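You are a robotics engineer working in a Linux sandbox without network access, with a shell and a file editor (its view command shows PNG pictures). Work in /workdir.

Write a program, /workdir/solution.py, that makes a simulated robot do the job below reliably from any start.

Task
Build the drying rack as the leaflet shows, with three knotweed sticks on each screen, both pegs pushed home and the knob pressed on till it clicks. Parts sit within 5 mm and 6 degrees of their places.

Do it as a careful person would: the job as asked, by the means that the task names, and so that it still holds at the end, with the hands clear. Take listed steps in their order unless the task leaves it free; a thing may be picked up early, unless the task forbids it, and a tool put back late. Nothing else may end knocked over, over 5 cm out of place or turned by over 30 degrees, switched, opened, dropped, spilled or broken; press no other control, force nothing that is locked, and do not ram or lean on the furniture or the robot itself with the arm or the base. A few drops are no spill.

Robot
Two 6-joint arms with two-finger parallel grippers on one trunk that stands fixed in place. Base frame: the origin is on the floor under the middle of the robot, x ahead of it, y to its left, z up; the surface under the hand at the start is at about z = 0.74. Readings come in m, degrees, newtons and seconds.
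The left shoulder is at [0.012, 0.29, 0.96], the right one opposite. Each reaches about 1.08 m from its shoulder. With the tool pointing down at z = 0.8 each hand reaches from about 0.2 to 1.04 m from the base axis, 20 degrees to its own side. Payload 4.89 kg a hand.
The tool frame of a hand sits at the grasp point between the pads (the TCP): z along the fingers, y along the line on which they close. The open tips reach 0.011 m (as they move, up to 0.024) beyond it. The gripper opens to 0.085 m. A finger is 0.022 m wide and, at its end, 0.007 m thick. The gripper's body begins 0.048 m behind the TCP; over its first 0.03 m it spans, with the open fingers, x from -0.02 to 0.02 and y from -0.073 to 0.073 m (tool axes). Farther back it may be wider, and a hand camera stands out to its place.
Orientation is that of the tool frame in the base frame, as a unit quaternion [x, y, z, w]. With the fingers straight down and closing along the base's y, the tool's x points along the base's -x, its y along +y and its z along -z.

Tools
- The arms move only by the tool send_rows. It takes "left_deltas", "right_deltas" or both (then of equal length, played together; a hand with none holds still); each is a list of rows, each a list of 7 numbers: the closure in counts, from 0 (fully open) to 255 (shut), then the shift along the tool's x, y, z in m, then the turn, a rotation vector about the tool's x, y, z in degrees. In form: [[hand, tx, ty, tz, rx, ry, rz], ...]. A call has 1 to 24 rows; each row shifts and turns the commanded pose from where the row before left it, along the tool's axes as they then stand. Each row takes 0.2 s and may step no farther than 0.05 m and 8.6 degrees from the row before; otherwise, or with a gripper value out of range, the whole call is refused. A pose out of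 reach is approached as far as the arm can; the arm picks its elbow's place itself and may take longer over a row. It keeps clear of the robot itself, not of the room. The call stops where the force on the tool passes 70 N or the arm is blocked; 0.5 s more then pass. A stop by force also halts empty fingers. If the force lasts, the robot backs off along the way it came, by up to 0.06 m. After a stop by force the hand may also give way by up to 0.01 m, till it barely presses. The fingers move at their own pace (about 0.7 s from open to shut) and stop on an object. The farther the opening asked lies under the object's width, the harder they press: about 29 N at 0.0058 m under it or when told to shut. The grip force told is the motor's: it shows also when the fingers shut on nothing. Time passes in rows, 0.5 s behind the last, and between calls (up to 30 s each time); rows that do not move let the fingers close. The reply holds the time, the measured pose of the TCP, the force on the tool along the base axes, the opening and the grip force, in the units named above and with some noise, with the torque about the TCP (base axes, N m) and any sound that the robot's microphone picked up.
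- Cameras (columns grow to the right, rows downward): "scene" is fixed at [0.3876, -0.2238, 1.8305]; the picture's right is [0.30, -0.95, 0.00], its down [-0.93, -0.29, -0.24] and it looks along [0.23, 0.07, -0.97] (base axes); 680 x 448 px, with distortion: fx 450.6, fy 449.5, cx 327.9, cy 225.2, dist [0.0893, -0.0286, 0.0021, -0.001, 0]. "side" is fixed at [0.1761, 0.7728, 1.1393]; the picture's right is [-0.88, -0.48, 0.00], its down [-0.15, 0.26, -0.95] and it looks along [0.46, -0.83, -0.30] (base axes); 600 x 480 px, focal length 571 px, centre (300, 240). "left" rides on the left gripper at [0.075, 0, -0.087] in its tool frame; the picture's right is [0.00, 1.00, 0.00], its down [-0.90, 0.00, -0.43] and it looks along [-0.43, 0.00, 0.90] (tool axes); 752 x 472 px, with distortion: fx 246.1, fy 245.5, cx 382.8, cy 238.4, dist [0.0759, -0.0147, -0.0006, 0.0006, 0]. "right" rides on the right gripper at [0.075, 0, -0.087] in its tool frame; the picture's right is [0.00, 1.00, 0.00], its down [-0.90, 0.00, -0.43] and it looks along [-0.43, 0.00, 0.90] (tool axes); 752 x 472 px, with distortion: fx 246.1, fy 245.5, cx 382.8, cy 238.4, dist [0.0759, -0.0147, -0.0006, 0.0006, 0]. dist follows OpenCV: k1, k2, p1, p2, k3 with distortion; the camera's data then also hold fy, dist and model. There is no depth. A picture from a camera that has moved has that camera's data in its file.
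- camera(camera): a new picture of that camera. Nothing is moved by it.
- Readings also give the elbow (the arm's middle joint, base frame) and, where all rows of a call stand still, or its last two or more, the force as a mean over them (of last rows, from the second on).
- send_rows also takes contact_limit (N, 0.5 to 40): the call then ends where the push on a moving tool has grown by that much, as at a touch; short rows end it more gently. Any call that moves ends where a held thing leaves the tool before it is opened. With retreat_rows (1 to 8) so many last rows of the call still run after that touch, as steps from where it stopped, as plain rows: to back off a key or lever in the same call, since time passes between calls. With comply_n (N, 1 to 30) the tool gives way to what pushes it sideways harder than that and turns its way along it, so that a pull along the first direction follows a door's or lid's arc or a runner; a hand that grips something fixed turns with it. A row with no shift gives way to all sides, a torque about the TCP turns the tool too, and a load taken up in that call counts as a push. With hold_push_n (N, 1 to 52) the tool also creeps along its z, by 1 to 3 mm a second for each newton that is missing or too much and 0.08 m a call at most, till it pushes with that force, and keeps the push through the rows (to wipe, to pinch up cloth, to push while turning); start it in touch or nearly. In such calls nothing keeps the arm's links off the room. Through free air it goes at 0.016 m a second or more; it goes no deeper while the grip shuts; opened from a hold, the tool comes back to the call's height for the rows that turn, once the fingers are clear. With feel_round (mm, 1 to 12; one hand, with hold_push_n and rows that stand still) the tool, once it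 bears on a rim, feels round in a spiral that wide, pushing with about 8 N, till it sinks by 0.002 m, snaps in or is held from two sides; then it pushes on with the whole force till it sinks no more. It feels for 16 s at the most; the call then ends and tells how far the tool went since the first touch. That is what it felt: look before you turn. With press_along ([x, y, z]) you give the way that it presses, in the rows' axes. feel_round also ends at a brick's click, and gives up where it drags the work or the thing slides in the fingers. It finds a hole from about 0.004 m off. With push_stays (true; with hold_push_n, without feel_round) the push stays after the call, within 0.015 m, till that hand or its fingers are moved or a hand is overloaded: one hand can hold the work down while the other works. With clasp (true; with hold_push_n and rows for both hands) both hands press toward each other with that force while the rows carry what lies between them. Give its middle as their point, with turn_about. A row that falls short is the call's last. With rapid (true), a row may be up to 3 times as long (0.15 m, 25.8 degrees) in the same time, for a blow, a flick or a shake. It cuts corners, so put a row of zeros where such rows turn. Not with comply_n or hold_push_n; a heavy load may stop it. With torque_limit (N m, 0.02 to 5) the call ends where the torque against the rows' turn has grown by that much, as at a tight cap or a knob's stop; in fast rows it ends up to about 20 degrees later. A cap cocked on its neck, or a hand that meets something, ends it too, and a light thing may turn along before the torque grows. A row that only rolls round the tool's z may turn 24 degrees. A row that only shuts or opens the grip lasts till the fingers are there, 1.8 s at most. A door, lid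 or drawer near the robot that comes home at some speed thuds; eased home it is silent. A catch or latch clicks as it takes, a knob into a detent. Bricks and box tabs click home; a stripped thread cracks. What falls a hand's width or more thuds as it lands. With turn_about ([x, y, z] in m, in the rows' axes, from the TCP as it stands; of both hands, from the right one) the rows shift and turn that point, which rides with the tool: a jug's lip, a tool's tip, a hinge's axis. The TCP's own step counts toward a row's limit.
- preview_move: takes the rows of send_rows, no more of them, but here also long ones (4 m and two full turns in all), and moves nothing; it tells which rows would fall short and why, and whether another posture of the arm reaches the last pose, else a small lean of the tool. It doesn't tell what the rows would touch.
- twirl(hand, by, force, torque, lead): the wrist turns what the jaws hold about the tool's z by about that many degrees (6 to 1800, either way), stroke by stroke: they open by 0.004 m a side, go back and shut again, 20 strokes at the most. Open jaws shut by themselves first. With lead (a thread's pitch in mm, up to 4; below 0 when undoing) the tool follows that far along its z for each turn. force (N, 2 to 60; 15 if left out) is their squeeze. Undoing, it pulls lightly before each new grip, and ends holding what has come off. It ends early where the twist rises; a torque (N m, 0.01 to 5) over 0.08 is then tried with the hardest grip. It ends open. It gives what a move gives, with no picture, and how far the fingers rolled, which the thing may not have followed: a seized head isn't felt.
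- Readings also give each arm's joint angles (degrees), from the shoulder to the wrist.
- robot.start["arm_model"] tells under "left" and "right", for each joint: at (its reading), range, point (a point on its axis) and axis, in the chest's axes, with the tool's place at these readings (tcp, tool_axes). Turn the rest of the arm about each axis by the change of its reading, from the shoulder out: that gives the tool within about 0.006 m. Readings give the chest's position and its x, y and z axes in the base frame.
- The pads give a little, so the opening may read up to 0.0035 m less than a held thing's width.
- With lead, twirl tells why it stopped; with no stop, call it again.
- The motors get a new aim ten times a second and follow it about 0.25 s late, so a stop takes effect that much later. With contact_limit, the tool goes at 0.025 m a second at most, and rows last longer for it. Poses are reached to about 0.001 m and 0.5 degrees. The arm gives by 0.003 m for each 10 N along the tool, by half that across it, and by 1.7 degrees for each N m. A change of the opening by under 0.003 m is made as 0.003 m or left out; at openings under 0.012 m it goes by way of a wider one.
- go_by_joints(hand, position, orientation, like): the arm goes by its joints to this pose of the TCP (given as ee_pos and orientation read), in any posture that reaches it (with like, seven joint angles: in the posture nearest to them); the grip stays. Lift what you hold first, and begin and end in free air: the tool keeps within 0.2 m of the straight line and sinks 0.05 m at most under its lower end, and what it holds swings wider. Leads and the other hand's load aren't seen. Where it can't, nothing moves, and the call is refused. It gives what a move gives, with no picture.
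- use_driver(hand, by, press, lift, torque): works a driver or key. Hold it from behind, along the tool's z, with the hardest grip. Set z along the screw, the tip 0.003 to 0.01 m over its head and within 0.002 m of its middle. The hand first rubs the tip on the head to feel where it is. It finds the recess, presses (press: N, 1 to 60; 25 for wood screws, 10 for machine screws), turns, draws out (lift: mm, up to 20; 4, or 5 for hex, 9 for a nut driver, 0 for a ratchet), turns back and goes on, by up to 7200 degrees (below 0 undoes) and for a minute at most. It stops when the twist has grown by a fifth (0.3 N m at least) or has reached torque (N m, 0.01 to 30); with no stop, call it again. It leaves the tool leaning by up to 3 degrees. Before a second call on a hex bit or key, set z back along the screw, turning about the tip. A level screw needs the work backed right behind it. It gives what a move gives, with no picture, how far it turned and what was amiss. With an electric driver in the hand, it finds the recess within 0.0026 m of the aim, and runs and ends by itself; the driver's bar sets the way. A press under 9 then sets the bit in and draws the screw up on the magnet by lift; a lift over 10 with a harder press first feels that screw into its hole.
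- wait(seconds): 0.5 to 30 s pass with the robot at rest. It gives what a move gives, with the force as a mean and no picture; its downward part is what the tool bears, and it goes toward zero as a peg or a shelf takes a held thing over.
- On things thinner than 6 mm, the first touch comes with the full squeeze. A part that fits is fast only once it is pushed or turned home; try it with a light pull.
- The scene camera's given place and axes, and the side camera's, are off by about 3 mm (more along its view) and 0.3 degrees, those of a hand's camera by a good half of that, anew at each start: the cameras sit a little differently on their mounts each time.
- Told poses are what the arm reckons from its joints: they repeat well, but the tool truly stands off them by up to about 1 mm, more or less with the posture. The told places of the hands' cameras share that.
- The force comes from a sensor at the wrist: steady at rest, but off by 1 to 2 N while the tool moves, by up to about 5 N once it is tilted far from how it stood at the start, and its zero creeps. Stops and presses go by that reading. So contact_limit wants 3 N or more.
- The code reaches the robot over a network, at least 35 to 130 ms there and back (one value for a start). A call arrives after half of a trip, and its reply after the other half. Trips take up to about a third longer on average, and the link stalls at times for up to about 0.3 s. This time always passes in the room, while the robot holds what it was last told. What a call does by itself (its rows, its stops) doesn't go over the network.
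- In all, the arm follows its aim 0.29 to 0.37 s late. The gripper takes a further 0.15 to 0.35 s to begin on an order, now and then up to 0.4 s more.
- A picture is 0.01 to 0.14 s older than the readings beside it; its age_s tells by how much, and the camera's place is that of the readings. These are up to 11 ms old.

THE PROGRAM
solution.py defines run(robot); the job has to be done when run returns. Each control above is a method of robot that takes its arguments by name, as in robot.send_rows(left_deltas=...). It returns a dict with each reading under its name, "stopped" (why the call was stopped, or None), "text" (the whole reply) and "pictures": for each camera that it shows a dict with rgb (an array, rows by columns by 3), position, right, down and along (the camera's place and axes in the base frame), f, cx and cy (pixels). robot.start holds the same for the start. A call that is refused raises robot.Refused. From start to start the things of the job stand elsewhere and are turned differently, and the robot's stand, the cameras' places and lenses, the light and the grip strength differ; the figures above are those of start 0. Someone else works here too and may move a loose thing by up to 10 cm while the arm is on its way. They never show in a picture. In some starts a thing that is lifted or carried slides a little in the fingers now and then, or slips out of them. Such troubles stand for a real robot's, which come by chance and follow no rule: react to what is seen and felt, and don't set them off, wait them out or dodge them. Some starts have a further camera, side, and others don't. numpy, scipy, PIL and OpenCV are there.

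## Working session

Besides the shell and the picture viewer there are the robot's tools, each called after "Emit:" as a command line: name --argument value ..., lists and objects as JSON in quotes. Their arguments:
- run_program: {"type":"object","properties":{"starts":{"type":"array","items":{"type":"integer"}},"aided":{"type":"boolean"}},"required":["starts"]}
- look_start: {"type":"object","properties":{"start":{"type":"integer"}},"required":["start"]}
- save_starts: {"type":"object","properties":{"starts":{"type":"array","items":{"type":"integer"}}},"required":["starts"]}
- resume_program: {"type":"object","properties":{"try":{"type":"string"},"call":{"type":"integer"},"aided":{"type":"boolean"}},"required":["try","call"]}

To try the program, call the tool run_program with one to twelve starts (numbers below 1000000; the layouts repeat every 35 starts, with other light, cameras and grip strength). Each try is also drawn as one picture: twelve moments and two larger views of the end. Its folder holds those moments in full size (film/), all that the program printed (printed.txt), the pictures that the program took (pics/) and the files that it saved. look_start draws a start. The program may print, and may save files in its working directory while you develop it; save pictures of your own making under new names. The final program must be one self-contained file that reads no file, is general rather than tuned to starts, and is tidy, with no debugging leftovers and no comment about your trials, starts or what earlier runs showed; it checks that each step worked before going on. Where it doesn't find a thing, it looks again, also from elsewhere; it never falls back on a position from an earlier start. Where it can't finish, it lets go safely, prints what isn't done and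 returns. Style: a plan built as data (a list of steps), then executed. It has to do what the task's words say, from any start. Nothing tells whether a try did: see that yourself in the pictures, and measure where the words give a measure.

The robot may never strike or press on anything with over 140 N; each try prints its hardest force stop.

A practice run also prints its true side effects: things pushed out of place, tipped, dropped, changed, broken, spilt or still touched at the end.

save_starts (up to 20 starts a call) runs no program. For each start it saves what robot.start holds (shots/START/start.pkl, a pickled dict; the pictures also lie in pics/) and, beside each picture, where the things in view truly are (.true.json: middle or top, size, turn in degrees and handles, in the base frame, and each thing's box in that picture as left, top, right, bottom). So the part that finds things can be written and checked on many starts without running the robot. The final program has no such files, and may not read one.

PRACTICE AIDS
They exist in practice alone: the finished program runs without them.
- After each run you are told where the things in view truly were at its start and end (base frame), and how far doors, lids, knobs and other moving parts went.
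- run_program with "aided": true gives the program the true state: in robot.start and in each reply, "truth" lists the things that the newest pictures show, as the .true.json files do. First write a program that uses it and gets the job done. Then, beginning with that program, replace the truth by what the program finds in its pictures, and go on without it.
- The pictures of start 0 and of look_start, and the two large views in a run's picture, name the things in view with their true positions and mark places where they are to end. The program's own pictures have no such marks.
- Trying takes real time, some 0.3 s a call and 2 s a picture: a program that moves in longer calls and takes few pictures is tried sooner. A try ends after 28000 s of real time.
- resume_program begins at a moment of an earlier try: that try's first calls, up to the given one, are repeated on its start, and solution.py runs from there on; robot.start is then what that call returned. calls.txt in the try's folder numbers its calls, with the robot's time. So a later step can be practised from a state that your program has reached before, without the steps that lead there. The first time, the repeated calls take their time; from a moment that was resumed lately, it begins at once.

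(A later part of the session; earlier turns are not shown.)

```bash
cd /workdir; cat src/g_world.py src/h_choose.py
```

```text
# ---------------------------------------------------------------------------
# What is known of the table, and where the arms may go in it
# ---------------------------------------------------------------------------

ROOM_WANTED = (1.4, 0.3, -1.0)
NO_ROOM = -2.5


@dataclass(eq=False)
class Thing:
    """A thing on the table. Once it is part of the rack it has the name and the place of its step.

    done:    the actions that it has been through
    tried:   the ways in which it has been taken from where it lies
    misfit:  whether it has been found not to sit in its place
    strayed: whether it has been lost from sight, so that it may lie in any way
    """
    kind: Kind
    T: np.ndarray
    name: str = ""
    place: np.ndarray | None = None
    done: set = field(default_factory=set)
    tried: list = field(default_factory=list)
    misfit: bool = False
    strayed: bool = False

    @property
    def placed(self):
        return self.kind.shape, self.T

    @property
    def middle(self):
        return apply(self.T, self.kind.shape.middle)

    @property
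    def rise(self):
        """How many millimetres its lowest point is above the mats."""
        return (apply(self.T, self.kind.shape.skeleton)[:, 2].min() - MAT_Z) / MM

    @property
    def raised(self):
        """Whether it lies in the rack or on top of another thing."""
        return self.rise > 4

    @property
    def toppled(self):
        return self.kind is side_kind and self.T[2, 2] < 0.9

    def near(self, T):
        return np.linalg.norm(apply(T, self.kind.shape.middle) - self.middle) < 0.01

    def fills(self, T):
        """Whether it takes up much the same space as it would at pose T."""
        shape = self.kind.shape
        return shape.distances(apply(inv(T) @ self.T, shape.skeleton)).min(1).max() < 6 * MM

    def seen_at(self, T):
        """What is known of a thing no longer holds once it has been moved."""
        if not self.near(T):
            self.tried, self.done, self.misfit = [], set(), False
        self.T = T

    def come_loose(self):
        self.name, self.done, self.misfit, self.strayed = "", set(), True, True


def level(T):
    """The base's pose, standing flat on the table."""
    return pose((*T[:2, 3], TABLE_Z - BASE.low[2])) @ turn(Z, heading(T[:, 0]))


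def facing(T):
    """The pose of an empty base, with the long side that is nearer the robot as its front."""
    return level(T if T[:2, 1] @ (1, -0.6) > 0 else T @ HALF_TURN)


class World:
    def __init__(self):
        self.things = []
        self.fixtures = [(TABLE, pose((0, 0, TABLE_Z)))]

    def placed(self, *without):
        return [thing.placed for thing in self.things if thing not in without] + self.fixtures

    def loose(self, kind):
        return [thing for thing in self.things if thing.kind is kind and not thing.name]

    def built(self):
        return {thing.name: thing for thing in self.things if thing.name}

    def count(self, kind):
        return sum(thing.kind is kind for thing in self.things)

    def tall(self, *without):
        return [thing.placed for thing in self.things if thing not in without
                and (thing.kind in (side_kind, leaflet_kind) or thing.name not in ("", "base"))]

    def holders(self):
        return [T for shape, T in self.fixtures if shape is SIDE_HOLDER]

    def ledges(self):
        """Where a dropped part may have come to rest above the table: the rise in millimetres, and the area."""
        tops = {side_kind: SIDE_HEIGHT, screen_kind: 6, rail_kind: 12}
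        rises = {28 + thing.place[2, 3] / MM + tops[thing.kind] for thing in self.built().values() if thing.kind in tops}
        return [(14, WORK_AREA), (28, WORK_AREA), *((rise, around(self.built()["base"].middle, 0.16)) for rise in rises)]

    def add(self, thing):
        """A side that stands up has its holder under it, and one of the mats bears the cleats for the sticks."""
        kind, T = thing.kind, thing.T
        if kind is side_kind and not thing.toppled and len(self.holders()) < 2 and not any(map(thing.near, self.holders())):
            self.fixtures.append((SIDE_HOLDER, T))
        if kind is mat_kinds[1]:
            self.fixtures.append((CLEATS, T))
        if kind is base_kind:
            thing.name, thing.place, thing.T = "base", np.eye(4), facing(T)
        self.things.append(thing)

    def move_rack(self, T):
        self.built()["base"].seen_at(T)
        for thing in self.built().values():
            thing.T = T @ thing.place

    def in_rack(self, thing):
        middle = apply(inv(self.built()["base"].T), thing.middle)
        return middle[2] > 0 and np.abs(middle[:2]).max() < 0.13

    def spread(self):
        """The frame amid the two mats and the half sizes of the area that they span: there the table is sure to be."""
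        mats = [thing for thing in self.things if thing.kind in mat_kinds]
        if len(mats) < 2:
            return pose((*self.built()["base"].middle[:2], MAT_Z)), np.array([0.145, 0.2])
        return pose((*(mats[0].middle + mats[1].middle)[:2] / 2, MAT_Z), mats[0].T[:3, :3]), np.array([0.145, 0.42])

    def keeps_over_table(self, points):
        """Whether a way comes no nearer the table's front and ends than it must."""
        frame, size = self.spread()
        x, y, _ = apply(inv(frame), np.array(points)).T
        beyond = np.maximum(-x - size[0], np.abs(y) - size[1])
        return beyond.max() < max(-0.05, beyond[0], beyond[-1]) + 0.015

    def foreseen(self, steps):
        """The world as it will be after the steps, with no part lying about."""
        later = copy.copy(self)
        later.things = [thing for thing in self.things if thing.kind not in HANDLING]
        for step in (step for step in steps if step.action == "fit"):
            later.things.append(Thing(step.kind, later.target(step), step.name, step.place))
        return later

    def target(self, step):
        """Where a step's part is to end, as its hosts stand now; without hosts its place is in the robot's frame."""
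        hosts = [self.built()[name] for name in step.hosts]
        poses = [host.T @ inv(host.place) @ step.place for host in hosts] or [step.place]
        return between(poses[0], poses[-1], 0.5)


def clearance(shapes, T, obstacles, enough):
    return min((gap(shape, T, other, U, enough) for shape in shapes for other, U in obstacles), default=enough)


def arm_clearance(arm, q, obstacles):
    bones = arm.chain.bones(q)
    least = 1.0
    for shape, T in obstacles:
        if apply(T, shape.middle)[2] + shape.radius > bones[:, 2].min() - 0.08:
            least = min(least, shape.distances(apply(inv(T), bones)).min() - 0.05)
    return least


def room(arm, poses, opening, obstacles):
    """How freely the hand passes through the poses, in millimetres; bulkier links need more room than the tips."""
    tips, body = hand_shapes(round(opening))
    least = (max(ROOM_WANTED) + 0.1) * MM
    for T in poses:
        q = arm.chain.solve(T)
        if q is None or least < NO_ROOM * MM:
            return -np.inf
        least = min(least, clearance([tips], T, obstacles, least), clearance([body], T, obstacles, least + 3 * MM) - 3 * MM,
                    arm_clearance(arm, q, obstacles) - 3 * MM)
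    return least / MM


def detours(start, goal):
    """Lists of poses to go by: none, then ever higher ones, then ones nearer the robot."""
    yield []
    top = max(start[2, 3], goal[2, 3])
    rng = np.random.default_rng(0)
    tries = [(rise, np.zeros(3)) for rise in (0, 0.03, 0.06, 0.1, 0.15, 0.2)]
    tries += [(rng.uniform(0, 0.2), rng.uniform((-0.25, -0.15, 0), (0.02, 0.15, 0.15))) for _ in range(60)]
    for rise, aside in tries:
        up, over = (pose((0, 0, top + rise - T[2, 3])) @ T for T in (start, goal))
        if not aside.any():
            yield from ([up], [over], [up, over])
        else:
            yield [up, pose(aside) @ between(up, over, 0.5), over]
            yield [pose(aside) @ start, pose(aside) @ goal]


def routes(arm, goal, obstacles):
    """Lists of poses that take the hand and its load to the goal through free air, by way of the joints."""
    bodies = [(shape, np.eye(4)) for shape in arm.shapes] + ([(arm.load.kind.shape, arm.in_hand)] if arm.load else [])

    def free(q, enough):
        T = arm.chain.forward(q)[0]
        return min(arm_clearance(arm, q, obstacles) + 0.01,
                   *(clearance([shape], T @ inside, obstacles, enough) for shape, inside in bodies))

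    first, last = arm.chain.solve(arm.T), arm.chain.solve(goal)
    if last is None:
        raise Setback("a pose is out of reach")
    first = arm.joints if first is None else first
    ends = [(T[:3, 3], free(q, 0.025) - MM) for T, q in ((arm.T, first), (goal, last))]
    for margin, pace in ((0.025, 2), (0.012, 2), (0.0045, 1)):
        for stops in detours(arm.T, goal):
            corners = [first, *map(arm.chain.solve, stops), last]
            if any(q is None for q in corners):
                continue
            path = []
            for a, b in zip(corners, corners[1:]):
                distance, angle = apart(arm.chain.forward(a)[0], arm.chain.forward(b)[0])
                count = int(max(distance / 20, angle / 3.5, np.degrees(np.abs(b - a).max()) / 3.5)) + 1
                path += list(np.linspace(a, b, 2 * (count // 2) + 3)[1:])
            poses = [arm.chain.forward(q)[0] for q in path]
            needs = [min(margin, *(spare + 0.15 * np.linalg.norm(T[:3, 3] - end) for end, spare in ends)) for T in poses]
            order = sorted(range(len(path)), key=lambda k: k % 4)
            if all(free(path[k], needs[k] + MM) >= needs[k] for k in order):
                yield [*poses[pace - 1:-1:pace], goal]


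# ---------------------------------------------------------------------------
# Choosing a part, a hand and a grasp
# ---------------------------------------------------------------------------

@dataclass
class Choice:
    """One way to do a step. `origin` is the part as it lay when it was taken."""
    step: Step
    thing: Thing
    arm: Arm
    grasp: Grasp
    spin: int
    opening: float
    seat: np.ndarray
    origin: Thing | None = None

    @property
    def taking(self):
        return self.thing.T @ HANDLING[self.thing.kind].spins[self.spin] @ self.grasp.hold

    def way(self, world):
        return way(world, self.step, self.seat, self.arm.in_hand)


def way(world, step, seat, in_hand):
    """The tool's poses on a part's way in, down to its seat."""
    target = world.target(step)
    return [target @ offset @ seat @ inv(in_hand) for offset in (*step.way_in, np.eye(4))]


def aside(poses, along_pads, across_pads):
    """The tool's poses on a way in, shifted by so many millimetres at right angles to that way."""
    closing = poses[0][:3, 1]
    along = unit(np.cross(poses[0][:3, 3] - poses[-1][:3, 3], closing))
    return [shift(*(along_pads * along + across_pads * closing)) @ T for T in poses]


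def lifted(thing, T):
    """The tool's pose once it has lifted a thing from T; a toppled side may swing down in the fingers."""
    return shift(z=190 if thing.toppled else HOVER) @ T


def seat_room(world, step, arm, seat, in_hand, width, things):
    poses = way(world, step, seat, in_hand)
    poses = [*swept(*poses, stride=25)[::-1], *swept(poses[-1], poses[-1] @ shift(z=-step.way_out), stride=25)]
    return room(arm, poses, width + HANDLING[step.kind].release, world.placed(*things))


def pick_room(world, thing, arm, T, opening):
    return room(arm, [*swept(T, T @ shift(z=-HOVER), stride=17), lifted(thing, T)], opening, world.placed(thing))


def choose(world, arms, step, things, rooms=ROOM_WANTED):
    """The handiest of the best grasps that have room both where a part lies and where it is to go; or None.

    A group of grasps that has been tried twice goes to the back of the queue.
    """
    handling, target = HANDLING[step.kind], world.target(step)
    alone = things if len(things) == 1 else ()
    tried = [earlier for thing in things for earlier in thing.tried]
    repeats = [sum(earlier.grasp in group for earlier in tried) for group in handling.grasps]
    habits = Counter((earlier.arm, earlier.spin) for earlier in tried)

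    @lru_cache(maxsize=None)
    def setting(arm, grasp, s):
        return seat_room(world, step, arm, step.seats[s], inv(grasp.hold), grasp.width, alone)

    @lru_cache(maxsize=None)
    def taking(thing, arm, grasp, p, opening):
        return pick_room(world, thing, arm, thing.T @ handling.spins[p] @ grasp.hold, opening)

    @lru_cache(maxsize=None)
    def options(rank):
        found = []
        for grasp, arm in itertools.product(handling.grasps[rank], arms):
            picks = [(thing, p, arm.chain.solve(thing.T @ spin @ grasp.hold))
                     for thing in things for p, spin in enumerate(handling.spins)]
            picks = [pick for pick in picks if pick[2] is not None]
            for s, seat in enumerate(step.seats if picks else ()):
                last = arm.chain.solve(target @ seat @ grasp.hold)
                found += [(arm.effort(first, last) + 3 * (s // 2) + p // 2 + 5 * habits[arm, p], thing, arm, grasp, p, s)
                          for thing, p, first in picks if last is not None]
        return sorted(found, key=lambda option: option[0])

    queue = itertools.product(range(len(repeats)), rooms)
    for rank, wanted in sorted(queue, key=lambda pair: repeats[pair[0]] // 2 + 1.5 * (pair[1] < 0)):
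        for _, thing, arm, grasp, p, s in options(rank):
            for opening in (grasp.width + slack for slack in handling.slack[-(repeats[rank] % 2):]):
                if taking(thing, arm, grasp, p, opening) >= wanted and setting(arm, grasp, s) >= wanted:
                    note("choice", arm.name, "wanted", wanted, "rank", rank, grasp.camera, grasp.lean, "spin", p, "opening", opening, "seat", s)  # dev
                    return Choice(step, thing, arm, grasp, p, opening, step.seats[s])
    return None


def best_seat(world, choice):
    """A seat that has room for the part as it really sits in the fingers; if at all possible, the same way round."""
    step, arm = choice.step, choice.arm
    seats = sorted([choice.seat, *step.seats], key=lambda seat: apart(seat, choice.seat)[1] > 30)
    rooms = []
    for seat in seats:
        if rooms and max(rooms) > (NO_ROOM if apart(seat, choice.seat)[1] > 30 else 0):
            break
        rooms.append(seat_room(world, step, arm, seat, arm.in_hand, choice.grasp.width, [arm.load]))
    if max(rooms) < NO_ROOM:
        raise Setback(f"the {step.kind.name} sits badly in the fingers")
    return seats[int(np.argmax(rooms))]


def rest_of(poses, T):
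    """What is left of a way for a tool that is on it already; nothing if it is not."""
    path = swept(*poses, stride=4)
    nearest = min(range(len(path) - 1), key=lambda k: apart(path[k], T)[0])
    return path[nearest:] if max(apart(path[nearest], T)) < 7 else []


def way_off(world, step, arm):
    """Poses that bring a part into the open from where it was taken: straight up, or back along its way in."""
    axes, obstacles = world.target(step)[:3, :3], world.placed(arm.load)
    ways = [[lifted(arm.load, arm.T)]]
    if world.in_rack(arm.load):
        ways.insert(0, [pose(axes @ offset[:3, 3]) @ arm.T for offset in step.way_in[::-1]])
    return max(ways, key=lambda poses: min(clearance([arm.load.kind.shape], T @ arm.in_hand, obstacles, -2 * MM)
                                           for T in swept(arm.T, *poses, stride=8)))


def choose_approach(world, arms, target, holds, opening, thing):
    """The first of the holds on a target that an empty hand can come to, and the handiest arm for it."""
    for wanted, hold in itertools.product(ROOM_WANTED, holds):
        path = swept(target @ hold, target @ hold @ shift(z=-HOVER), stride=17)
        able = [arm for arm in arms if room(arm, path, opening, world.placed(thing)) >= wanted]
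        if able:
            return min(able, key=lambda arm: arm.effort(arm.chain.solve(path[0]))), hold
    raise Setback(f"no hand can get at the {thing.kind.name}")


def vantage(world, arm, thing):
    """The tool's pose from which its camera sees most of a thing, and from another side than now."""
    shape, middle = thing.kind.shape, thing.middle
    points = apply(thing.T, shape.points[::1 + len(shape.points) // 60])
    others, options = world.placed(thing), []
    for bearing, tilt, distance in itertools.product(range(0, 360, 30), (20, 40, 60), (230, 350)):
        eye = pose(middle) @ turn(Z, bearing) @ turn(Y, -tilt) @ turn(X, 180) @ turn(Z, 90) @ shift(z=-distance)
        tool = eye @ inv(CAMERA_MOUNT)
        change = np.linalg.norm(np.cross(eye[:3, 2], unit(middle - (arm.T @ CAMERA_MOUNT)[:3, 3])))
        seen = first_hits(eye[:3, 3], points - eye[:3, 3], others) > 0.99
        options.append((seen.mean() + 0.3 * change - 0.001 * apart(arm.T, tool)[1] - 0.005 * distance, tool))
    for _, tool in sorted(options, key=lambda option: -option[0]):
        if room(arm, [tool, tool @ shift(z=25)], arm.opening, world.placed()) > 0:
            return tool
    raise Setback(f"the {thing.kind.name} cannot be looked at")


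def hemmed_in(world, arms, thing, wanted=max(ROOM_WANTED)):
    """Whether no hand has the wanted room to take a thing."""
    handling = HANDLING[thing.kind]
    rooms = (pick_room(world, thing, arm, thing.T @ spin @ grasp.hold, grasp.width + handling.slack[-1])
             for group in handling.grasps for grasp in group for spin in handling.spins for arm in arms)
    return not any(spare >= wanted for spare in rooms)


def free_places(world, thing, lie):
    """Level frames on the mats and between them where a thing has room to lie; the most open ones first."""
    shape, others = thing.kind.shape, world.placed(thing)
    frame, size = world.spread()
    depth, width = size - 0.8 * shape.radius
    grid = itertools.product(np.linspace(-depth, depth, 13), np.linspace(-width, width, 61), [0])
    points = np.vstack([apply(frame, np.array(list(grid))), (*thing.middle[:2], MAT_Z)])
    spare = np.min([other.box_distance(apply(inv(T), points)) - 0.02 * (other is BASE)
                    for other, T in others if other not in (TABLE, *MATS)], 0)
    while spare.max() > 0.02:
        point = points[spare.argmax()]
        spare[np.linalg.norm(points - point, axis=1) < 0.03] = 0
        on_mat = any((np.abs(apply(inv(T), point)) < mat.high - 0.02)[:2].all() for mat, T in others if mat in MATS)
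        for angle in (0, 180, 90, -90, 45, -45, 135, -135):
            place = pose((*point[:2], MAT_Z if on_mat else TABLE_Z), frame[:3, :3]) @ turn(Z, angle)
            if all(gap(shape, shift(z=3) @ place @ lie, other, T) > (2 if other.plain else 8) * MM for other, T in others):
                yield place


def laying_down(kind, place, lie):
    return Step("lay down", kind.name, kind, place, (), (shift(z=55), shift(z=30)), (lie,), push=3.5, short=10)


def choose_relay(world, arms, step, thing):
    """A way to lay a thing down somewhere else, from where it can be taken for the step; or None.

    It is laid the usual way up, else more nearly so than now, else as it lies now.
    """
    if hemmed_in(world, arms, thing, min(ROOM_WANTED)):
        return None
    kind, later = thing.kind, world.foreseen(PLAN[:PLAN.index(step)])
    usual, *lies = (lying(kind.shape, pose(rotation=T[:3, :3]), on=0)
                    for rest in kind.rests if not rest.fixed for T in rest.poses)
    up, now = usual[2, :3], thing.T[2, :3]
    lies = [usual, *(lie for lie in lies if lie[2, :3] @ up < 0.5 and (lie[2, :3] @ up > now @ up + 0.5 or lie[2, :3] @ now > 0.8))]
    lies.sort(key=lambda lie: -round(lie[2, :3] @ up))
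    places = (place for place in itertools.islice(free_places(world, thing, usual), 32)
              if choose(later, arms, step, [Thing(kind, place @ usual)], ROOM_WANTED[:2]))
    choices = (choose(world, arms, laying_down(kind, place, lie), [thing])
               for lie, good in zip(lies, itertools.tee(places, len(lies))) for place in good)
    return next(filter(None, choices), None)


def choose_return(world, choice):
    """A way to get rid of the part in hand: back where it lay or to a free place; a side goes into a holder."""
    thing, arm, origin = choice.thing, choice.arm, choice.origin
    lie = lying(thing.kind.shape, pose(rotation=origin.T[:3, :3]), on=0)
    places = free_places(world, thing, lie)
    if thing.kind is side_kind:
        lie, others = np.eye(4), [other for other in world.loose(side_kind) if other is not thing]
        places = (T @ end for T in world.holders() if not any(other.near(T) for other in others) for end in EITHER_WAY)
    own = [] if origin.raised or origin.toppled else [origin.T @ inv(lie)]
    for place in itertools.chain(own, itertools.islice(places, 48)):
        step = laying_down(thing.kind, place, lie)
        if seat_room(world, step, arm, lie, arm.in_hand, choice.grasp.width, [thing]) > NO_ROOM:
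            return replace(choice, step=step, seat=lie)
    raise Setback(f"the {thing.kind.name} cannot be put down")
```

```bash
cd /workdir; cat src/i_look.py
```

```text
# ---------------------------------------------------------------------------
# Getting about and looking
# ---------------------------------------------------------------------------

DOWN = turn(Y, 180)
PARKING = {"left": pose((0.36, 0.62, 1.10)) @ DOWN, "right": pose((0.36, -0.70, 1.10)) @ DOWN}
STATIONS = {"left": ((0.44, 0.32), (0.74, 0.32), (0.70, 0.03)),
            "right": ((0.42, -0.60), (0.74, -0.58), (0.76, -0.26), (0.44, -0.18))}
STATION_CHANGES = (((0, 0, 0), 0), ((0.07, 0.08, 0.03), 60), ((-0.05, -0.07, -0.02), -60))
RACK_SHIFTS = sorted(itertools.product(range(-90, 91, 30), repeat=2), key=np.linalg.norm)
UNSEEN = (TABLE, pose((0, 0, 1.0)))
SURVEYED = (side_kind, base_kind, leaflet_kind, *mat_kinds, rail_kind, screen_kind, stick_kind, knob_kind, holder_kind, peg_kind)
NEEDED = (base_kind, leaflet_kind, *HANDLING)


class Scout:
    """Moves the arms through free air and keeps the picture of the world up to date."""

    def __init__(self, robot):
        self.arms = [Arm(robot, name) for name in ("left", "right")]
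        self.world = World()
        self.surveys = 0
        self.stale = True
        self.refuted = {kind: [] for kind in SURVEYED}

    def travel(self, arm, goal):
        for other in self.arms:
            if other is not arm:
                self.park(other)
        self.go(arm, goal)

    def park(self, arm):
        if apart(arm.T, PARKING[arm.name])[0] > 20:
            self.go(arm, PARKING[arm.name])

    def go(self, arm, goal):
        obstacles = self.world.placed(arm.load) + ([] if self.surveys else [UNSEEN])
        safer, any_way = itertools.tee(itertools.islice(routes(arm, goal, obstacles), 12))
        safer = (path for path in safer if self.world.keeps_over_table(
            [apply(T @ arm.in_hand, arm.load.kind.shape.middle) for T in (arm.T, *path)]))
        path = next(filter(arm.can_follow, itertools.chain(safer if arm.load else (), any_way)), None)
        if path is None:
            raise Setback("no free way was found")
        stopped = arm.move(*path, stride=45)
        if stopped:
            self.stale = True
            raise Setback(f"stopped on the way ({stopped})")

    def lose(self, thing):
        self.world.things.remove(thing)
        self.stale = True

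    def missing(self, kinds):
        return [kind for kind in kinds if self.world.count(kind) < kind.count]

    def survey(self):
        """Looks over the whole table, each time from other places, and brings the world up to date."""
        offset, swing = STATION_CHANGES[self.surveys % len(STATION_CHANGES)]
        views = []
        for arm in self.arms:
            own, spots = [], list(STATIONS[arm.name])
            if self.world.built() and arm is self.arms[-1]:
                spots.append(self.world.built()["base"].middle[:2] - 0.7 * np.array(offset[:2]))
            for x, y in spots:
                station = pose(np.add((x, y, 1.08), offset)) @ turn(Z, swing) @ DOWN
                if not self.surveys or room(arm, [station], FULL_OPENING, self.world.placed()) > 0:
                    with suppress(Setback):
                        self.travel(arm, station)
                        arm.grip(FULL_OPENING)
                        own.append(arm.look())
            if arm.mount is None and own:
                arm.mount = calibrated_mount(own)
                for view in own:
                    view.T = view.T @ inv(CAMERA_MOUNT) @ arm.mount
            views += own
        self.surveys += 1
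        if not views:
            raise Setback("no hand can look over the table")
        self.review(views)
        self.discover(views)
        self.stale = False

    def review(self, views):
        """Refits the rack and the loose parts, and forgets those that are no longer there."""
        world, finder = self.world, Finder(views, self.world.tall())
        if world.built() and not self.find_rack(finder.clearest(*world.built()["base"].placed)) and len(world.built()) == 1:
            self.lose(world.built()["base"])
        for thing in list(world.things):
            if thing.kind in HANDLING and thing in world.loose(thing.kind):
                result = self.locate(thing, finder.clearest(*thing.placed))
                if not result.believed and result.count > 30:
                    self.lose(thing)

    def discover(self, views):
        """Searches for what is missing; after the first survey also where a dropped part may have got to."""
        world = self.world
        for kind in self.missing(SURVEYED):
            wanted, strayed = kind.count - world.count(kind), self.surveys > 1 and kind in HANDLING
            found = self.search(views, kind, [rest for rest in kind.rests if not rest.fallen], WORK_AREA)
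            if strayed and sum(result.clear for result in found) < wanted:
                found += self.search(views, kind, [rest for rest in kind.rests if rest.fallen], WORK_AREA)
                for rise, area in world.ledges():
                    found += self.search(views, kind, [rest.raised(rise) for rest in kind.rests if not rest.fixed], area)
                found += self.search_places(views, kind)
            for result in distinct(kind.shape, found, world.placed())[:wanted]:
                note("found", kind.name, brief(result))  # dev
                world.add(Thing(kind, result.T, strayed=strayed))

    def search(self, views, kind, rests, area, *ignored):
        wanted = kind.count - self.world.count(kind) if not ignored else 1
        finder = Finder(views, self.world.tall(*ignored), area)
        return finder.find(kind, rests, self.world.placed(*ignored), wanted, self.refuted[kind])

    def search_places(self, views, kind):
        """Clear sightings of parts in places of the rack that were taken to be empty."""
        world, finder = self.world, Finder(views, self.world.tall())
        for step in PLAN:
            if step.kind is kind and step.name not in world.built() and set(step.hosts) <= set(world.built()):
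                T = world.target(step)
                result = judge(kind, T, finder.clearest(kind.shape, T), world.placed(), 0.4 * np.array(step.leeway), T)
                note("in place?", step.name, brief(result, T))  # dev
                if result.clear:
                    yield result

    def face(self, thing):
        """Brings the nearer hand's camera before a thing; gives that arm."""
        arm = min(self.arms, key=lambda arm: np.linalg.norm(arm.chain.points[0] - thing.middle))
        self.travel(arm, vantage(self.world, arm, thing))
        return arm

    def inspect(self, thing):
        self.sight_loose(thing, [self.face(thing).look()])

    def refit(self, thing, views, doubt, frame=None, start=None):
        others = self.world.placed(thing, *(arm.load for arm in self.arms))
        result = judge(thing.kind, thing.T if start is None else start, views, others, doubt, frame)
        note("refit", thing.name or thing.kind.name, brief(result, thing.T))  # dev
        return result

    def locate(self, thing, views):
        """Refits a loose thing; it may be the other way round, or have been moved to somewhere near."""
        kind, middle = thing.kind, pose(thing.middle)
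        result = likeliest([self.refit(thing, views, (2.5, 2.5, 2, 1.5, 1.5, 3)),
                            self.refit(thing, views, (8, 8, 6 if thing.raised else 2, 3, 3, 8)),
                            self.refit(thing, views, (5, 5, 2, 1.5, 1.5, 3), start=middle @ HALF_TURN @ inv(middle) @ thing.T)])
        if result.count > 30 and not result.clear or thing.strayed or len(thing.tried) > 1:
            rests = [rest.raised(thing.rise) if thing.raised else rest for rest in kind.rests if rest.fallen == thing.toppled]
            near = self.search(views, kind, rests, around(thing.middle, 0.2), thing)
            note("near", [brief(found) for found in near])  # dev
            result = likeliest([result, *near])
        if result.believed:
            if apart(result.T, thing.T)[1] > 90 and kind in (stick_kind, rail_kind):
                result.T = result.T @ HALF_TURN
            for double in self.world.loose(kind):
                if double is not thing and double.near(result.T):
                    self.lose(double)
            thing.seen_at(settled(kind, result, views, self.world.placed(thing)).T)
            note("settled", brief(Fit(thing.T), result.T))  # dev
        return result

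    def sight_loose(self, thing, views):
        if not self.locate(thing, views).believed:
            self.refuted[thing.kind].append(thing.middle)
            self.lose(thing)
            raise Setback(f"the {thing.kind.name} is not where it was")

    def find_rack(self, views, *ignored):
        """Fits the rack's frame as one body standing on the table, and searches round about if it shows poorly.

        Tells whether it is where the world now has it, as far as the views show.
        """
        world, base = self.world, self.world.built()["base"]
        frame = [base, *(thing for thing in world.built().values() if thing.kind in (side_kind, rail_kind))]
        others, plain = world.placed(*frame, *ignored), 0.33 if frame[1:] else 0.45
        world.move_rack(level(base.T))

        def fitted(offset, doubt):
            return fit([(thing.kind.shape, shift(*offset) @ thing.T) for thing in frame], views, others, doubt)

        best = fitted((0, 0), (2, 2, 0.4, 0.1, 0.1, 1))
        note("rack", brief(best, base.T))  # dev
        if best.count < 50:
            return True
        for offset in RACK_SHIFTS if best.edges < plain else ():
            other = fitted(offset, (8, 8, 0.4, 0.1, 0.1, 4))
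            if other.edges > max(best.edges + 0.1, 0.36) and other.count > 90:
                best = other
                note("rack search", brief(best, base.T))  # dev
            if best.edges > 0.5:
                break
        if best.edges > 0.25:
            world.move_rack(level(best.T))
        return best.edges > 0.25 or best.count < 100

    def sight_rack(self, view, hosts, *ignored):
        """Refits the rack as a whole, then the parts that are to take the next one."""
        if not self.find_rack([view], *ignored):
            self.stale = True
            raise Setback("the rack is not where it was")
        built = self.world.built()
        for host in (built[name] for name in hosts if name != "base"):
            result = self.refit(host, [view], HANDLING[host.kind].play, host.T)
            if result.believed:
                host.T = result.T

    def sight_hole(self, view, step):
        """Shifts a step's host till its hole is where the view shows it."""
        host, target = self.world.built()[step.hosts[0]], self.world.target(step)
        hole = fit([(step.hole, target)], [view], [], (1.5, 1.5, 0.01, 0.01, 0.01, 0.01), target, darkness)
        note("hole", brief(hole, target))  # dev
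        if hole.edges > 0.45:
            host.T = hole.T @ inv(target) @ host.T

    def sight_load(self, arm, view, doubt):
        """Finds how the part sits in the fingers: it can swing between the pads, and slide the way its weight pulls."""
        thing = arm.load
        thing.T = arm.T @ arm.in_hand
        pads = arm.T @ shift(z=tip_depth(arm.opening) - 8) @ turn(Y, heading(-arm.T[2, [2, 0]]))
        across = thing.kind.shape.radius / MM / 25
        result = likeliest(self.refit(thing, [view], (min(loose, across), 0.3, loose, 0.3, loose, 0.3), pads)
                           for loose in (doubt, 2.5, 7))
        if result.believed:
            note("load", (twist_between(arm.T @ arm.in_hand, result.T) / np.repeat([MM, np.radians(1)], 3)).round(1), round(result.edges, 2))  # dev
            thing.T, arm.in_hand = result.T, inv(arm.T) @ result.T
        view.blockers.append(thing.placed)
```

```bash
cd /workdir; cat src/j_job.py; cat src/z_dev.py
```

```text
# ---------------------------------------------------------------------------
# Carrying out the plan
# ---------------------------------------------------------------------------

SQUEEZE = 6.5
ATTEMPTS = 10
PULL = 12
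NUDGES = ((0, 0), (0, 0), (1.5, 0), (-1.5, 0), (0, 1.5), (0, -1.5), (3, 0), (-3, 0))
HEAD_AND_TENON = 25.2
KNOB_TOP = 27.4
PRESS_FORCES = (25, 40, 50)


class Job(Scout):
    def __init__(self, robot):
        super().__init__(robot)
        self.refused = robot.Refused
        self.carrying = None
        self.setbacks = Counter()
        self.actions = {"make room round": self.make_room, "fit": self.fit,
                        "push home": self.push_home, "press on": self.press_on}

    def undone(self, plan):
        built = self.world.built()
        return [step for step in plan if step.name not in built or step.action not in built[step.name].done]

    def carry_out(self, plan):
        """Always works on the first step that is not done, so one that comes undone is done again."""
        while self.undone(plan):
            step = self.undone(plan)[0]
            checkpoint(self, step)  # dev
            try:
                self.catch_up(step)
                self.actions[step.action](step)
            except (Setback, self.refused) as setback:
                print(f"{step}: {setback}")
                note("SETBACK", step, setback)  # dev
                self.setbacks[step] += 1
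                self.stale |= self.setbacks[step] % 3 == 0
                self.safely(self.back_off)
                if self.setbacks[step] == ATTEMPTS:
                    return

    def safely(self, action, *arguments):
        try:
            action(*arguments)
        except (Setback, self.refused) as setback:
            print(setback)
            note("UNSAFE", setback)  # dev

    def finish(self):
        for release in (self.put_back, self.put_back, self.put_down):
            self.safely(release)
            self.safely(self.back_off)
        for arm in self.arms:
            self.safely(self.park, arm)

    def catch_up(self, step):
        """Looks round till nothing is missing; a small part that stays hidden may wait till its turn."""
        self.put_back()
        wanted = step.action == "fit" and not self.world.loose(step.kind)
        for _ in STATION_CHANGES if self.stale or wanted else ():
            self.survey()
            if not self.missing(NEEDED):
                break
        if "base" not in self.world.built() or step.action == "fit" and not self.world.loose(step.kind):
            raise Setback(f"no {step.kind.name if self.world.built() else 'base'} was found")

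    def back_off(self):
        """Withdraws a hand that has stopped at its work, and gives up a part that has left its fingers."""
        for arm in self.arms:
            if arm.load and not arm.holds():
                self.lose(arm.load)
                arm.load = self.carrying = None
            if arm.load:
                arm.move(*arm.way_back, contact_limit=PULL)
            elif arm.depth:
                arm.move(arm.T @ shift(z=-arm.depth))
            arm.way_back, arm.depth = [], 0

    # Taking a part and setting it down

    def make_room(self, step):
        """Lays elsewhere the parts that would be hard to take once the rack stands."""
        bare, finished = self.world.foreseen([]), self.world.foreseen(PLAN)
        for kind, last in {later.kind: later for later in PLAN if later.action == "fit"}.items():
            for thing in self.world.loose(kind) if kind is not side_kind else ():
                if hemmed_in(finished, self.arms, thing):
                    self.inspect(thing)
                    if hemmed_in(finished, self.arms, thing) and not hemmed_in(bare, self.arms, thing):
                        self.relay(last, thing)
        self.world.built()[step.name].done.add(step.action)

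    def relay(self, step, thing):
        choice = thing.kind is not side_kind and choose_relay(self.world, self.arms, step, thing)
        note("relay", thing.kind.name, choice and choice.step.place[:2, 3])  # dev
        if choice:
            self.set_in(self.take(choice))
            thing.tried.clear()
            self.sight_loose(thing, [choice.arm.look()])

    def fit(self, step):
        """A part that has dropped into its place only needs to be checked."""
        for thing in self.world.loose(step.kind):
            if thing.fills(self.world.target(step)) and not thing.misfit:
                return self.check(step, thing, self.face(thing))
        choice = self.take(self.pick(step))
        self.set_in(choice)
        return self.check(step, choice.thing, choice.arm)

    def pick(self, step):
        """A way to do the step: with a part that lies on something, else with one that has given least trouble."""
        things = self.world.loose(step.kind)
        things = [thing for thing in things if thing.raised or self.world.in_rack(thing)] or things
        if all(len(thing.tried) >= 4 for thing in things) and len(things[0].tried) == 4:
            self.relay(step, things[0])
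        groups = ([thing for thing in things if len(thing.tried) == count] for count in range(2 * ATTEMPTS))
        choice = next(filter(None, (choose(self.world, self.arms, step, group) for group in groups if group)), None)
        for thing, remedy in itertools.product(things, (self.inspect, partial(self.relay, step))):
            if choice is None:
                remedy(thing)
                choice = choose(self.world, self.arms, step, [thing])
        if choice is None:
            self.stale = True
            raise Setback(f"no {step.kind.name} can be taken and set in")
        return choice

    def take(self, choice):
        thing, arm, width = choice.thing, choice.arm, choice.grasp.width
        thing.tried.append(choice)
        arm.grip(choice.opening)
        views = []
        for _ in range(2):
            self.travel(arm, choice.taking @ shift(z=-HOVER))
            views.append(arm.look())
            self.sight_loose(thing, views)
            if thing.raised and len(views) == 1:
                self.travel(arm, vantage(self.world, arm, thing))
                views.append(arm.look())
                self.sight_loose(thing, views)
            if pick_room(self.world, thing, arm, choice.taking, choice.opening) < NO_ROOM:
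                raise Setback(f"the fingers have no room at the {thing.kind.name}")
            if max(apart(arm.T, choice.taking @ shift(z=-HOVER))) < 5:
                break
        arm.advance(choice.taking)
        arm.grip(width - SQUEEZE)
        if abs(arm.opening - width) > 3.5:
            arm.grip(choice.opening)
            raise Setback(f"the {thing.kind.name} was not gripped")
        arm.load, arm.in_hand, arm.held_at = thing, inv(choice.grasp.hold), arm.opening
        choice.origin, thing.misfit = Thing(thing.kind, arm.T @ arm.in_hand), False
        self.carrying = choice
        return choice

    def set_in(self, choice):
        """Brings the part to its seat, trying a little aside where it is blocked, and lets it go."""
        step, arm, world = choice.step, choice.arm, self.world
        rest = rest_of(choice.way(world)[1:], arm.T) if arm.depth else []
        if not (rest and self.seat(choice, rest)):
            if arm.depth and not arm.way_back:
                self.withdraw(arm, *way_off(world, step, arm))
                self.sight_load(arm, arm.look(), 1.2)
                choice.seat = best_seat(world, choice)
            for nudge in NUDGES:
                self.line_up(choice)
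                poses = aside(choice.way(world)[1:], *nudge)
                if not arm.move(poses[0], contact_limit=step.push) and self.seat(choice, poses):
                    break
            else:
                self.stale = True
                raise Setback(f"the {step.kind.name} does not go in")
        self.let_go(arm, step.way_out)

    def withdraw(self, arm, *poses):
        arm.move(*poses)
        arm.way_back, arm.depth = [], 0

    def line_up(self, choice):
        """Brings the part right before its place, looking at both; from afar again if either turns out to have shifted."""
        step, arm, world = choice.step, choice.arm, self.world
        near = bool(arm.way_back)
        for _ in range(6):
            outer, inner, *_ = choice.way(world)
            if near:
                poses, limit = [*arm.way_back[:-2], inner], PULL if arm.way_back else step.push
                arm.way_back, arm.depth = [outer], step.way_out
                if arm.move(*poses, contact_limit=limit):
                    raise Setback(f"the {step.kind.name} has met something")
            else:
                self.withdraw(arm, *arm.way_back)
                self.travel(arm, outer)
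            view = arm.look()
            self.sight_load(arm, view, 0.5)
            if step.hosts:
                self.sight_rack(view, step.hosts, choice.thing)
            if step.hole:
                self.sight_hole(view, step)
            choice.seat = best_seat(world, choice)
            on_way = bool(rest_of(choice.way(world), arm.T))
            if near and on_way:
                return
            near = on_way
        raise Setback(f"the {step.kind.name} cannot be lined up")

    def seat(self, choice, poses):
        """Moves gently through the poses, slowest where the part enters; tells whether it got to the last."""
        step, arm = choice.step, choice.arm
        mouth = between(poses[0], poses[1], min(1, 14 / max(apart(*poses[:2])[0], 1)))
        arm.move(*swept(poses[0], mouth, stride=2.1)[1:], *poses[1:], contact_limit=step.push)
        note("seated", (twist_between(poses[-1], arm.T) * 1000).round(1))  # dev
        short = apart(arm.T, poses[-1])[0]
        outer, inner, *further, _ = choice.way(self.world)
        arm.way_back = [*(T for T in further[::-1] if apart(T, poses[-1])[0] > short), inner, outer]
        arm.depth = step.way_out
        return short < step.short

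    def let_go(self, arm, way_out):
        arm.load.T, opening = arm.T @ arm.in_hand, self.carrying.grasp.width + HANDLING[arm.load.kind].release
        arm.load = self.carrying = None
        arm.grip(opening)
        self.withdraw(arm, arm.T @ shift(z=-way_out))

    def put_back(self):
        if self.carrying:
            self.set_in(choose_return(self.world, self.carrying))

    def put_down(self):
        """The last resort for a part in hand: straight down onto whatever is there."""
        if self.carrying:
            arm = self.carrying.arm
            arm.move(pose((0, 0, TABLE_Z - arm.T[2, 3])) @ arm.T, contact_limit=4)
            self.let_go(arm, HOVER)

    def check(self, step, thing, arm):
        """Looks whether the part is in its place, if need be from a second side; only then is the step done."""
        base, views = self.world.built()["base"], []
        for last in (False, True):
            before, view = base.T, arm.look()
            self.sight_rack(view, step.hosts, thing)
            for earlier in views:
                earlier.T = base.T @ inv(before) @ earlier.T
            views.append(view)
            thing.T = target = self.world.target(step)
            result = likeliest(self.refit(thing, views, share * np.array(step.leeway), target) for share in (0.4, 1.2))
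            error = twist_between(target, result.T) / np.repeat([MM, np.radians(1)], 3)
            note("check", step, result.believed, error.round(1))  # dev
            if result.believed and (np.abs(error) < step.leeway).all():
                thing.name, thing.place = step.name, step.place
                thing.done.add(step.action)
                return
            if not last:
                self.travel(arm, vantage(self.world, arm, thing))
        thing.T = result.T
        thing.come_loose()
        if not result.believed:
            self.lose(thing)
        raise Setback(f"the {step.kind.name} is not in its place")

    # Making parts fast

    def come_to(self, step, holds, opening):
        """Brings an empty hand to the first possible of the `holds`, given in the frame of the step's place."""
        thing = self.world.built()[step.name]
        arm, hold = choose_approach(self.world, self.arms, self.world.target(step), holds, opening, thing)
        arm.grip(opening)
        self.travel(arm, self.world.target(step) @ hold @ shift(z=-HOVER))
        self.sight_rack(arm.look(), step.hosts)
        return thing, arm, self.world.target(step) @ hold

    def push_home(self, step):
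        """Pinches the peg's head against the tenon, so that the push does not rack the sides."""
        holds = [Grasp((-2.6, 0, 5.3 + 0.36 * corner(lean)), side, lean, HEAD_AND_TENON).hold
                 for lean in (0, 12, -12, 24, -24) for side in (90, -90)]
        peg, arm, goal = self.come_to(step, holds, 74)
        arm.advance(goal)
        arm.grip(HEAD_AND_TENON - SQUEEZE)
        pinched = arm.opening
        note("pinched", pinched)  # dev
        arm.grip(50)
        self.back_off()
        if abs(pinched - HEAD_AND_TENON) > 1.5:
            if self.setbacks[step] % 2 or pinched < HEAD_AND_TENON:
                peg.come_loose()
            raise Setback("the peg has not gone home")
        self.check(step, peg, arm)

    def press_on(self, step):
        """Presses the knob with the shut fingertips, harder each time, till it clicks."""
        holds = [Grasp((0, 0, KNOB_TOP + corner(lean)), side, lean, 0).hold
                 for lean in (0, 12, -12) for side in (90, -90, 45, -45, 135, -135, 0, 180)]
        knob, arm, goal = self.come_to(step, holds, 0)
        arm.depth = HOVER
        arm.move(goal @ shift(z=-15), goal @ shift(z=2), contact_limit=5)
        for force in PRESS_FORCES:
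            arm.send([np.zeros(6)] * 12, hold_push_n=force)
            clicked = any(either.clicks for either in self.arms)
            if clicked:
                break
        self.back_off()
        arm.move(goal @ shift(z=-HOVER))
        arm.grip(50)
        if not clicked:
            raise Setback("the knob has not clicked")
        self.check(step, knob, arm)


def run(robot):
    job = Job(robot)
    restore(job)  # dev
    job.carry_out(PLAN)
    job.finish()
    undone = job.undone(PLAN)
    print("Not done: " + "; ".join(map(str, undone)) if undone else "The drying rack is built.")


# ---- dev harness (not in the final build) ----
import os, pickle, time, json, traceback
_LOG = None
_CALLS = [0]
_T0 = time.time()
DEV = {}
np.set_printoptions(precision=3, suppress=True, linewidth=200, legacy="1.25")
KINDS = [side_kind, leaflet_kind, *mat_kinds, base_kind, rail_kind, screen_kind, stick_kind, knob_kind, holder_kind, peg_kind]


def note(*a):
    global _LOG
    if _LOG is None:
        _LOG = open("log.txt", "w")
    print(f"[{_CALLS[0]}]", *a, file=_LOG, flush=True)


def brief(r, old=None):
    s = f"e{r.edges:.2f} c{r.colour:.2f} n{r.count} at {(r.T[:3, 3] * 1000).round(1).tolist()} h{heading(r.T[:, 0]):.1f}"
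    if old is not None:
        s += f" d{((r.T[:3, 3] - old[:3, 3]) * 1000).round(1).tolist()} r{np.degrees(rotvec(r.T @ inv(old))).round(1).tolist()}"
    return s


def log_move(arm, rows, options, goal):
    r = arm.reply
    sound = [l for l in r["text"].splitlines() if any(w in l.lower() for w in ("sound", "click", "thud", "heard", "fell", "short"))]
    e = (arm.T[:3, 3] - goal[:3, 3]) * 1000
    note("  mv", arm.name[0], len(rows), options or "", "t", r["time_s"], (arm.T[:3, 3] * 1000).round(1).tolist(), "err", e.round(1).tolist(), round(apart(arm.T, goal)[1], 2),
         "F", arm.reading("force").tolist(), "w", round(arm.opening, 1), "M", arm.reading("moment").tolist(), "STOP " + r["stopped"][:90] if r["stopped"] else "")
    extra = [l for l in r["text"].splitlines() if not l.startswith(("time_s", "left_", "right_", "chest", "stopped in row")) and "joints allow" not in l]
    if extra:
        note("  TEXT", *extra)


def log_view(arm, view):
    told = view.T @ inv(CAMERA_MOUNT)
    note("  pic", arm.name[0], "told-tool", ((told[:3, 3] - arm.T[:3, 3]) * 1000).round(2).tolist(), round(apart(told, arm.T)[1], 2))
    job = DEV["job"]
    with open("views.pkl", "ab") as f:
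        pickle.dump(dict(call=_CALLS[0], arm=arm.name, T=arm.T, opening=arm.opening, **state_of(job)), f)


def state_of(job):
    w = job.world
    return dict(things=[(KINDS.index(t.kind), t.T, t.name, t.place) for t in w.things], fixtures=w.holders(),
                done=[set(t.done) for t in w.things], surveys=job.surveys, arms=[dict(asked=a.asked, mount=a.mount, in_hand=a.in_hand,
                                                load=w.things.index(a.load) if a.load in w.things else None) for a in job.arms])


def set_state(job, s):
    w = job.world
    w.things = [Thing(KINDS[k], T, name, place) for k, T, name, place in s["things"]]
    w.fixtures[1:] = [(SIDE_HOLDER, T) for T in s["fixtures"]] + [(CLEATS, t.T) for t in w.things if t.kind is mat_kinds[1]]
    job.surveys = s["surveys"]
    job.stale = False
    for t, done in zip(w.things, s.get("done") or [{"fit", "make room round"} if t.name and len(w.built()) > 1 else set() for t in w.things]):
        t.done = set(done)
    for a, d in zip(job.arms, s["arms"]):
        a.asked, a.mount, a.in_hand = d["asked"], d["mount"], d["in_hand"]
        a.load = None if d["load"] is None else w.things[d["load"]]


def checkpoint(job, step):
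    note("STEP", step, "cpu %.0f real %.0f" % (time.process_time(), time.time() - _T0))
    pickle.dump(dict(state_of(job), start=DEV["start"]), open(f"state_{_CALLS[0]}.pkl", "wb"))
    if DEV.get("until") == str(step):
        raise KeyboardInterrupt


def restore(job):
    DEV["job"] = job
    if "resume" in DEV:
        set_state(job, DEV["resume"])
    return "resume" in DEV


class Counting:
    def __init__(self, robot):
        self._r, self.start, self.Refused = robot, dict(robot.start), robot.Refused

    def __getattr__(self, name):
        def call(*a, **k):
            _CALLS[0] += 1
            return getattr(self._r, name)(*a, **k)
        return call


_run = run


def install_drops():
    """Opens the fingers on purpose at some moments of some carries."""
    start = int(os.getcwd().split("start")[-1])
    rng = np.random.default_rng(start)
    fits = [s for s in PLAN if s.action == "fit"]
    names = DEV["drops"].split(",")
    names = [names[k] for k in rng.permutation(len(names))[:int(DEV.get("ndrops", 3))]]
    plan = {}
    for name in names:
        steps = [s for s in fits if s.kind.name == name and s not in plan]
        plan[steps[rng.integers(len(steps))]] = (rng.choice(["lift", "travel", "travel", "travel", "near"]), rng.uniform(0.1, 1))
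    note("DROPS", [(str(s), p) for s, p in plan.items()])
    send, seen = Arm.send, Counter()

    def dropping(self, twists, **options):
        job = DEV["job"]
        step = job.carrying.step if job.carrying and self.load else None
        if step in plan and np.any(twists):
            phase, share = plan[step]
            seen[step] += 1
            now = "lift" if seen[step] == 1 else "near" if options else "travel"
            if now == phase or now == "near":
                del plan[step]
                k = max(1, int(share * len(twists)))
                if len(twists) < 4:
                    twists, k = [t / 4 for t in twists for _ in range(4)], max(1, int(share * 4 * len(twists)))
                asked = self.asked
                rows = self.rows(twists[:k + 1])[f"{self.name}_deltas"][:24]
                for row in rows[max(k - 1, 0):]:
                    row[0] = max(0, row[0] - 30)
                self.reply = self.robot.send_rows(**{f"{self.name}_deltas": rows})
                self.aim = self.T
                note("DROP", step, phase, round(share, 2), (self.T[:3, 3] * 1000).round().tolist(), "thud" if "thud" in self.reply["text"] else "")
                return send(self, [np.zeros(6)] * 6) or send(self, [np.zeros(6)])
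        return send(self, twists, **options)
    Arm.send = dropping


def run(robot):
    robot = Counting(robot)
    if os.path.exists("/workdir/work/dev.json"):
        DEV.update(json.load(open("/workdir/work/dev.json")))
    if DEV.get("state"):
        DEV["resume"] = pickle.load(open(DEV["state"], "rb"))
        _CALLS[0] = int(DEV["state"].split("_")[-1][:-4])
        first = DEV["resume"]["start"]
        now = dict(robot.start)
        _init = Arm.__init__

        def init(self, r, name):
            r.start = first
            _init(self, r, name)
            self.reply = now
            self.aim = self.T
        Arm.__init__ = init
        DEV["start"] = first
    else:
        DEV["start"] = {k: v for k, v in robot.start.items() if k != "pictures"}
    if DEV.get("drops"):
        install_drops()
    try:
        if DEV.get("script"):
            exec(open(DEV["script"]).read(), dict(globals(), robot=robot))
        else:
            _run(robot)
    except KeyboardInterrupt:
        pass
    except Exception:
        note(traceback.format_exc())
        print(traceback.format_exc()[-300:])
    note("END cpu %.0f real %.0f" % (time.process_time(), time.time() - _T0))
```

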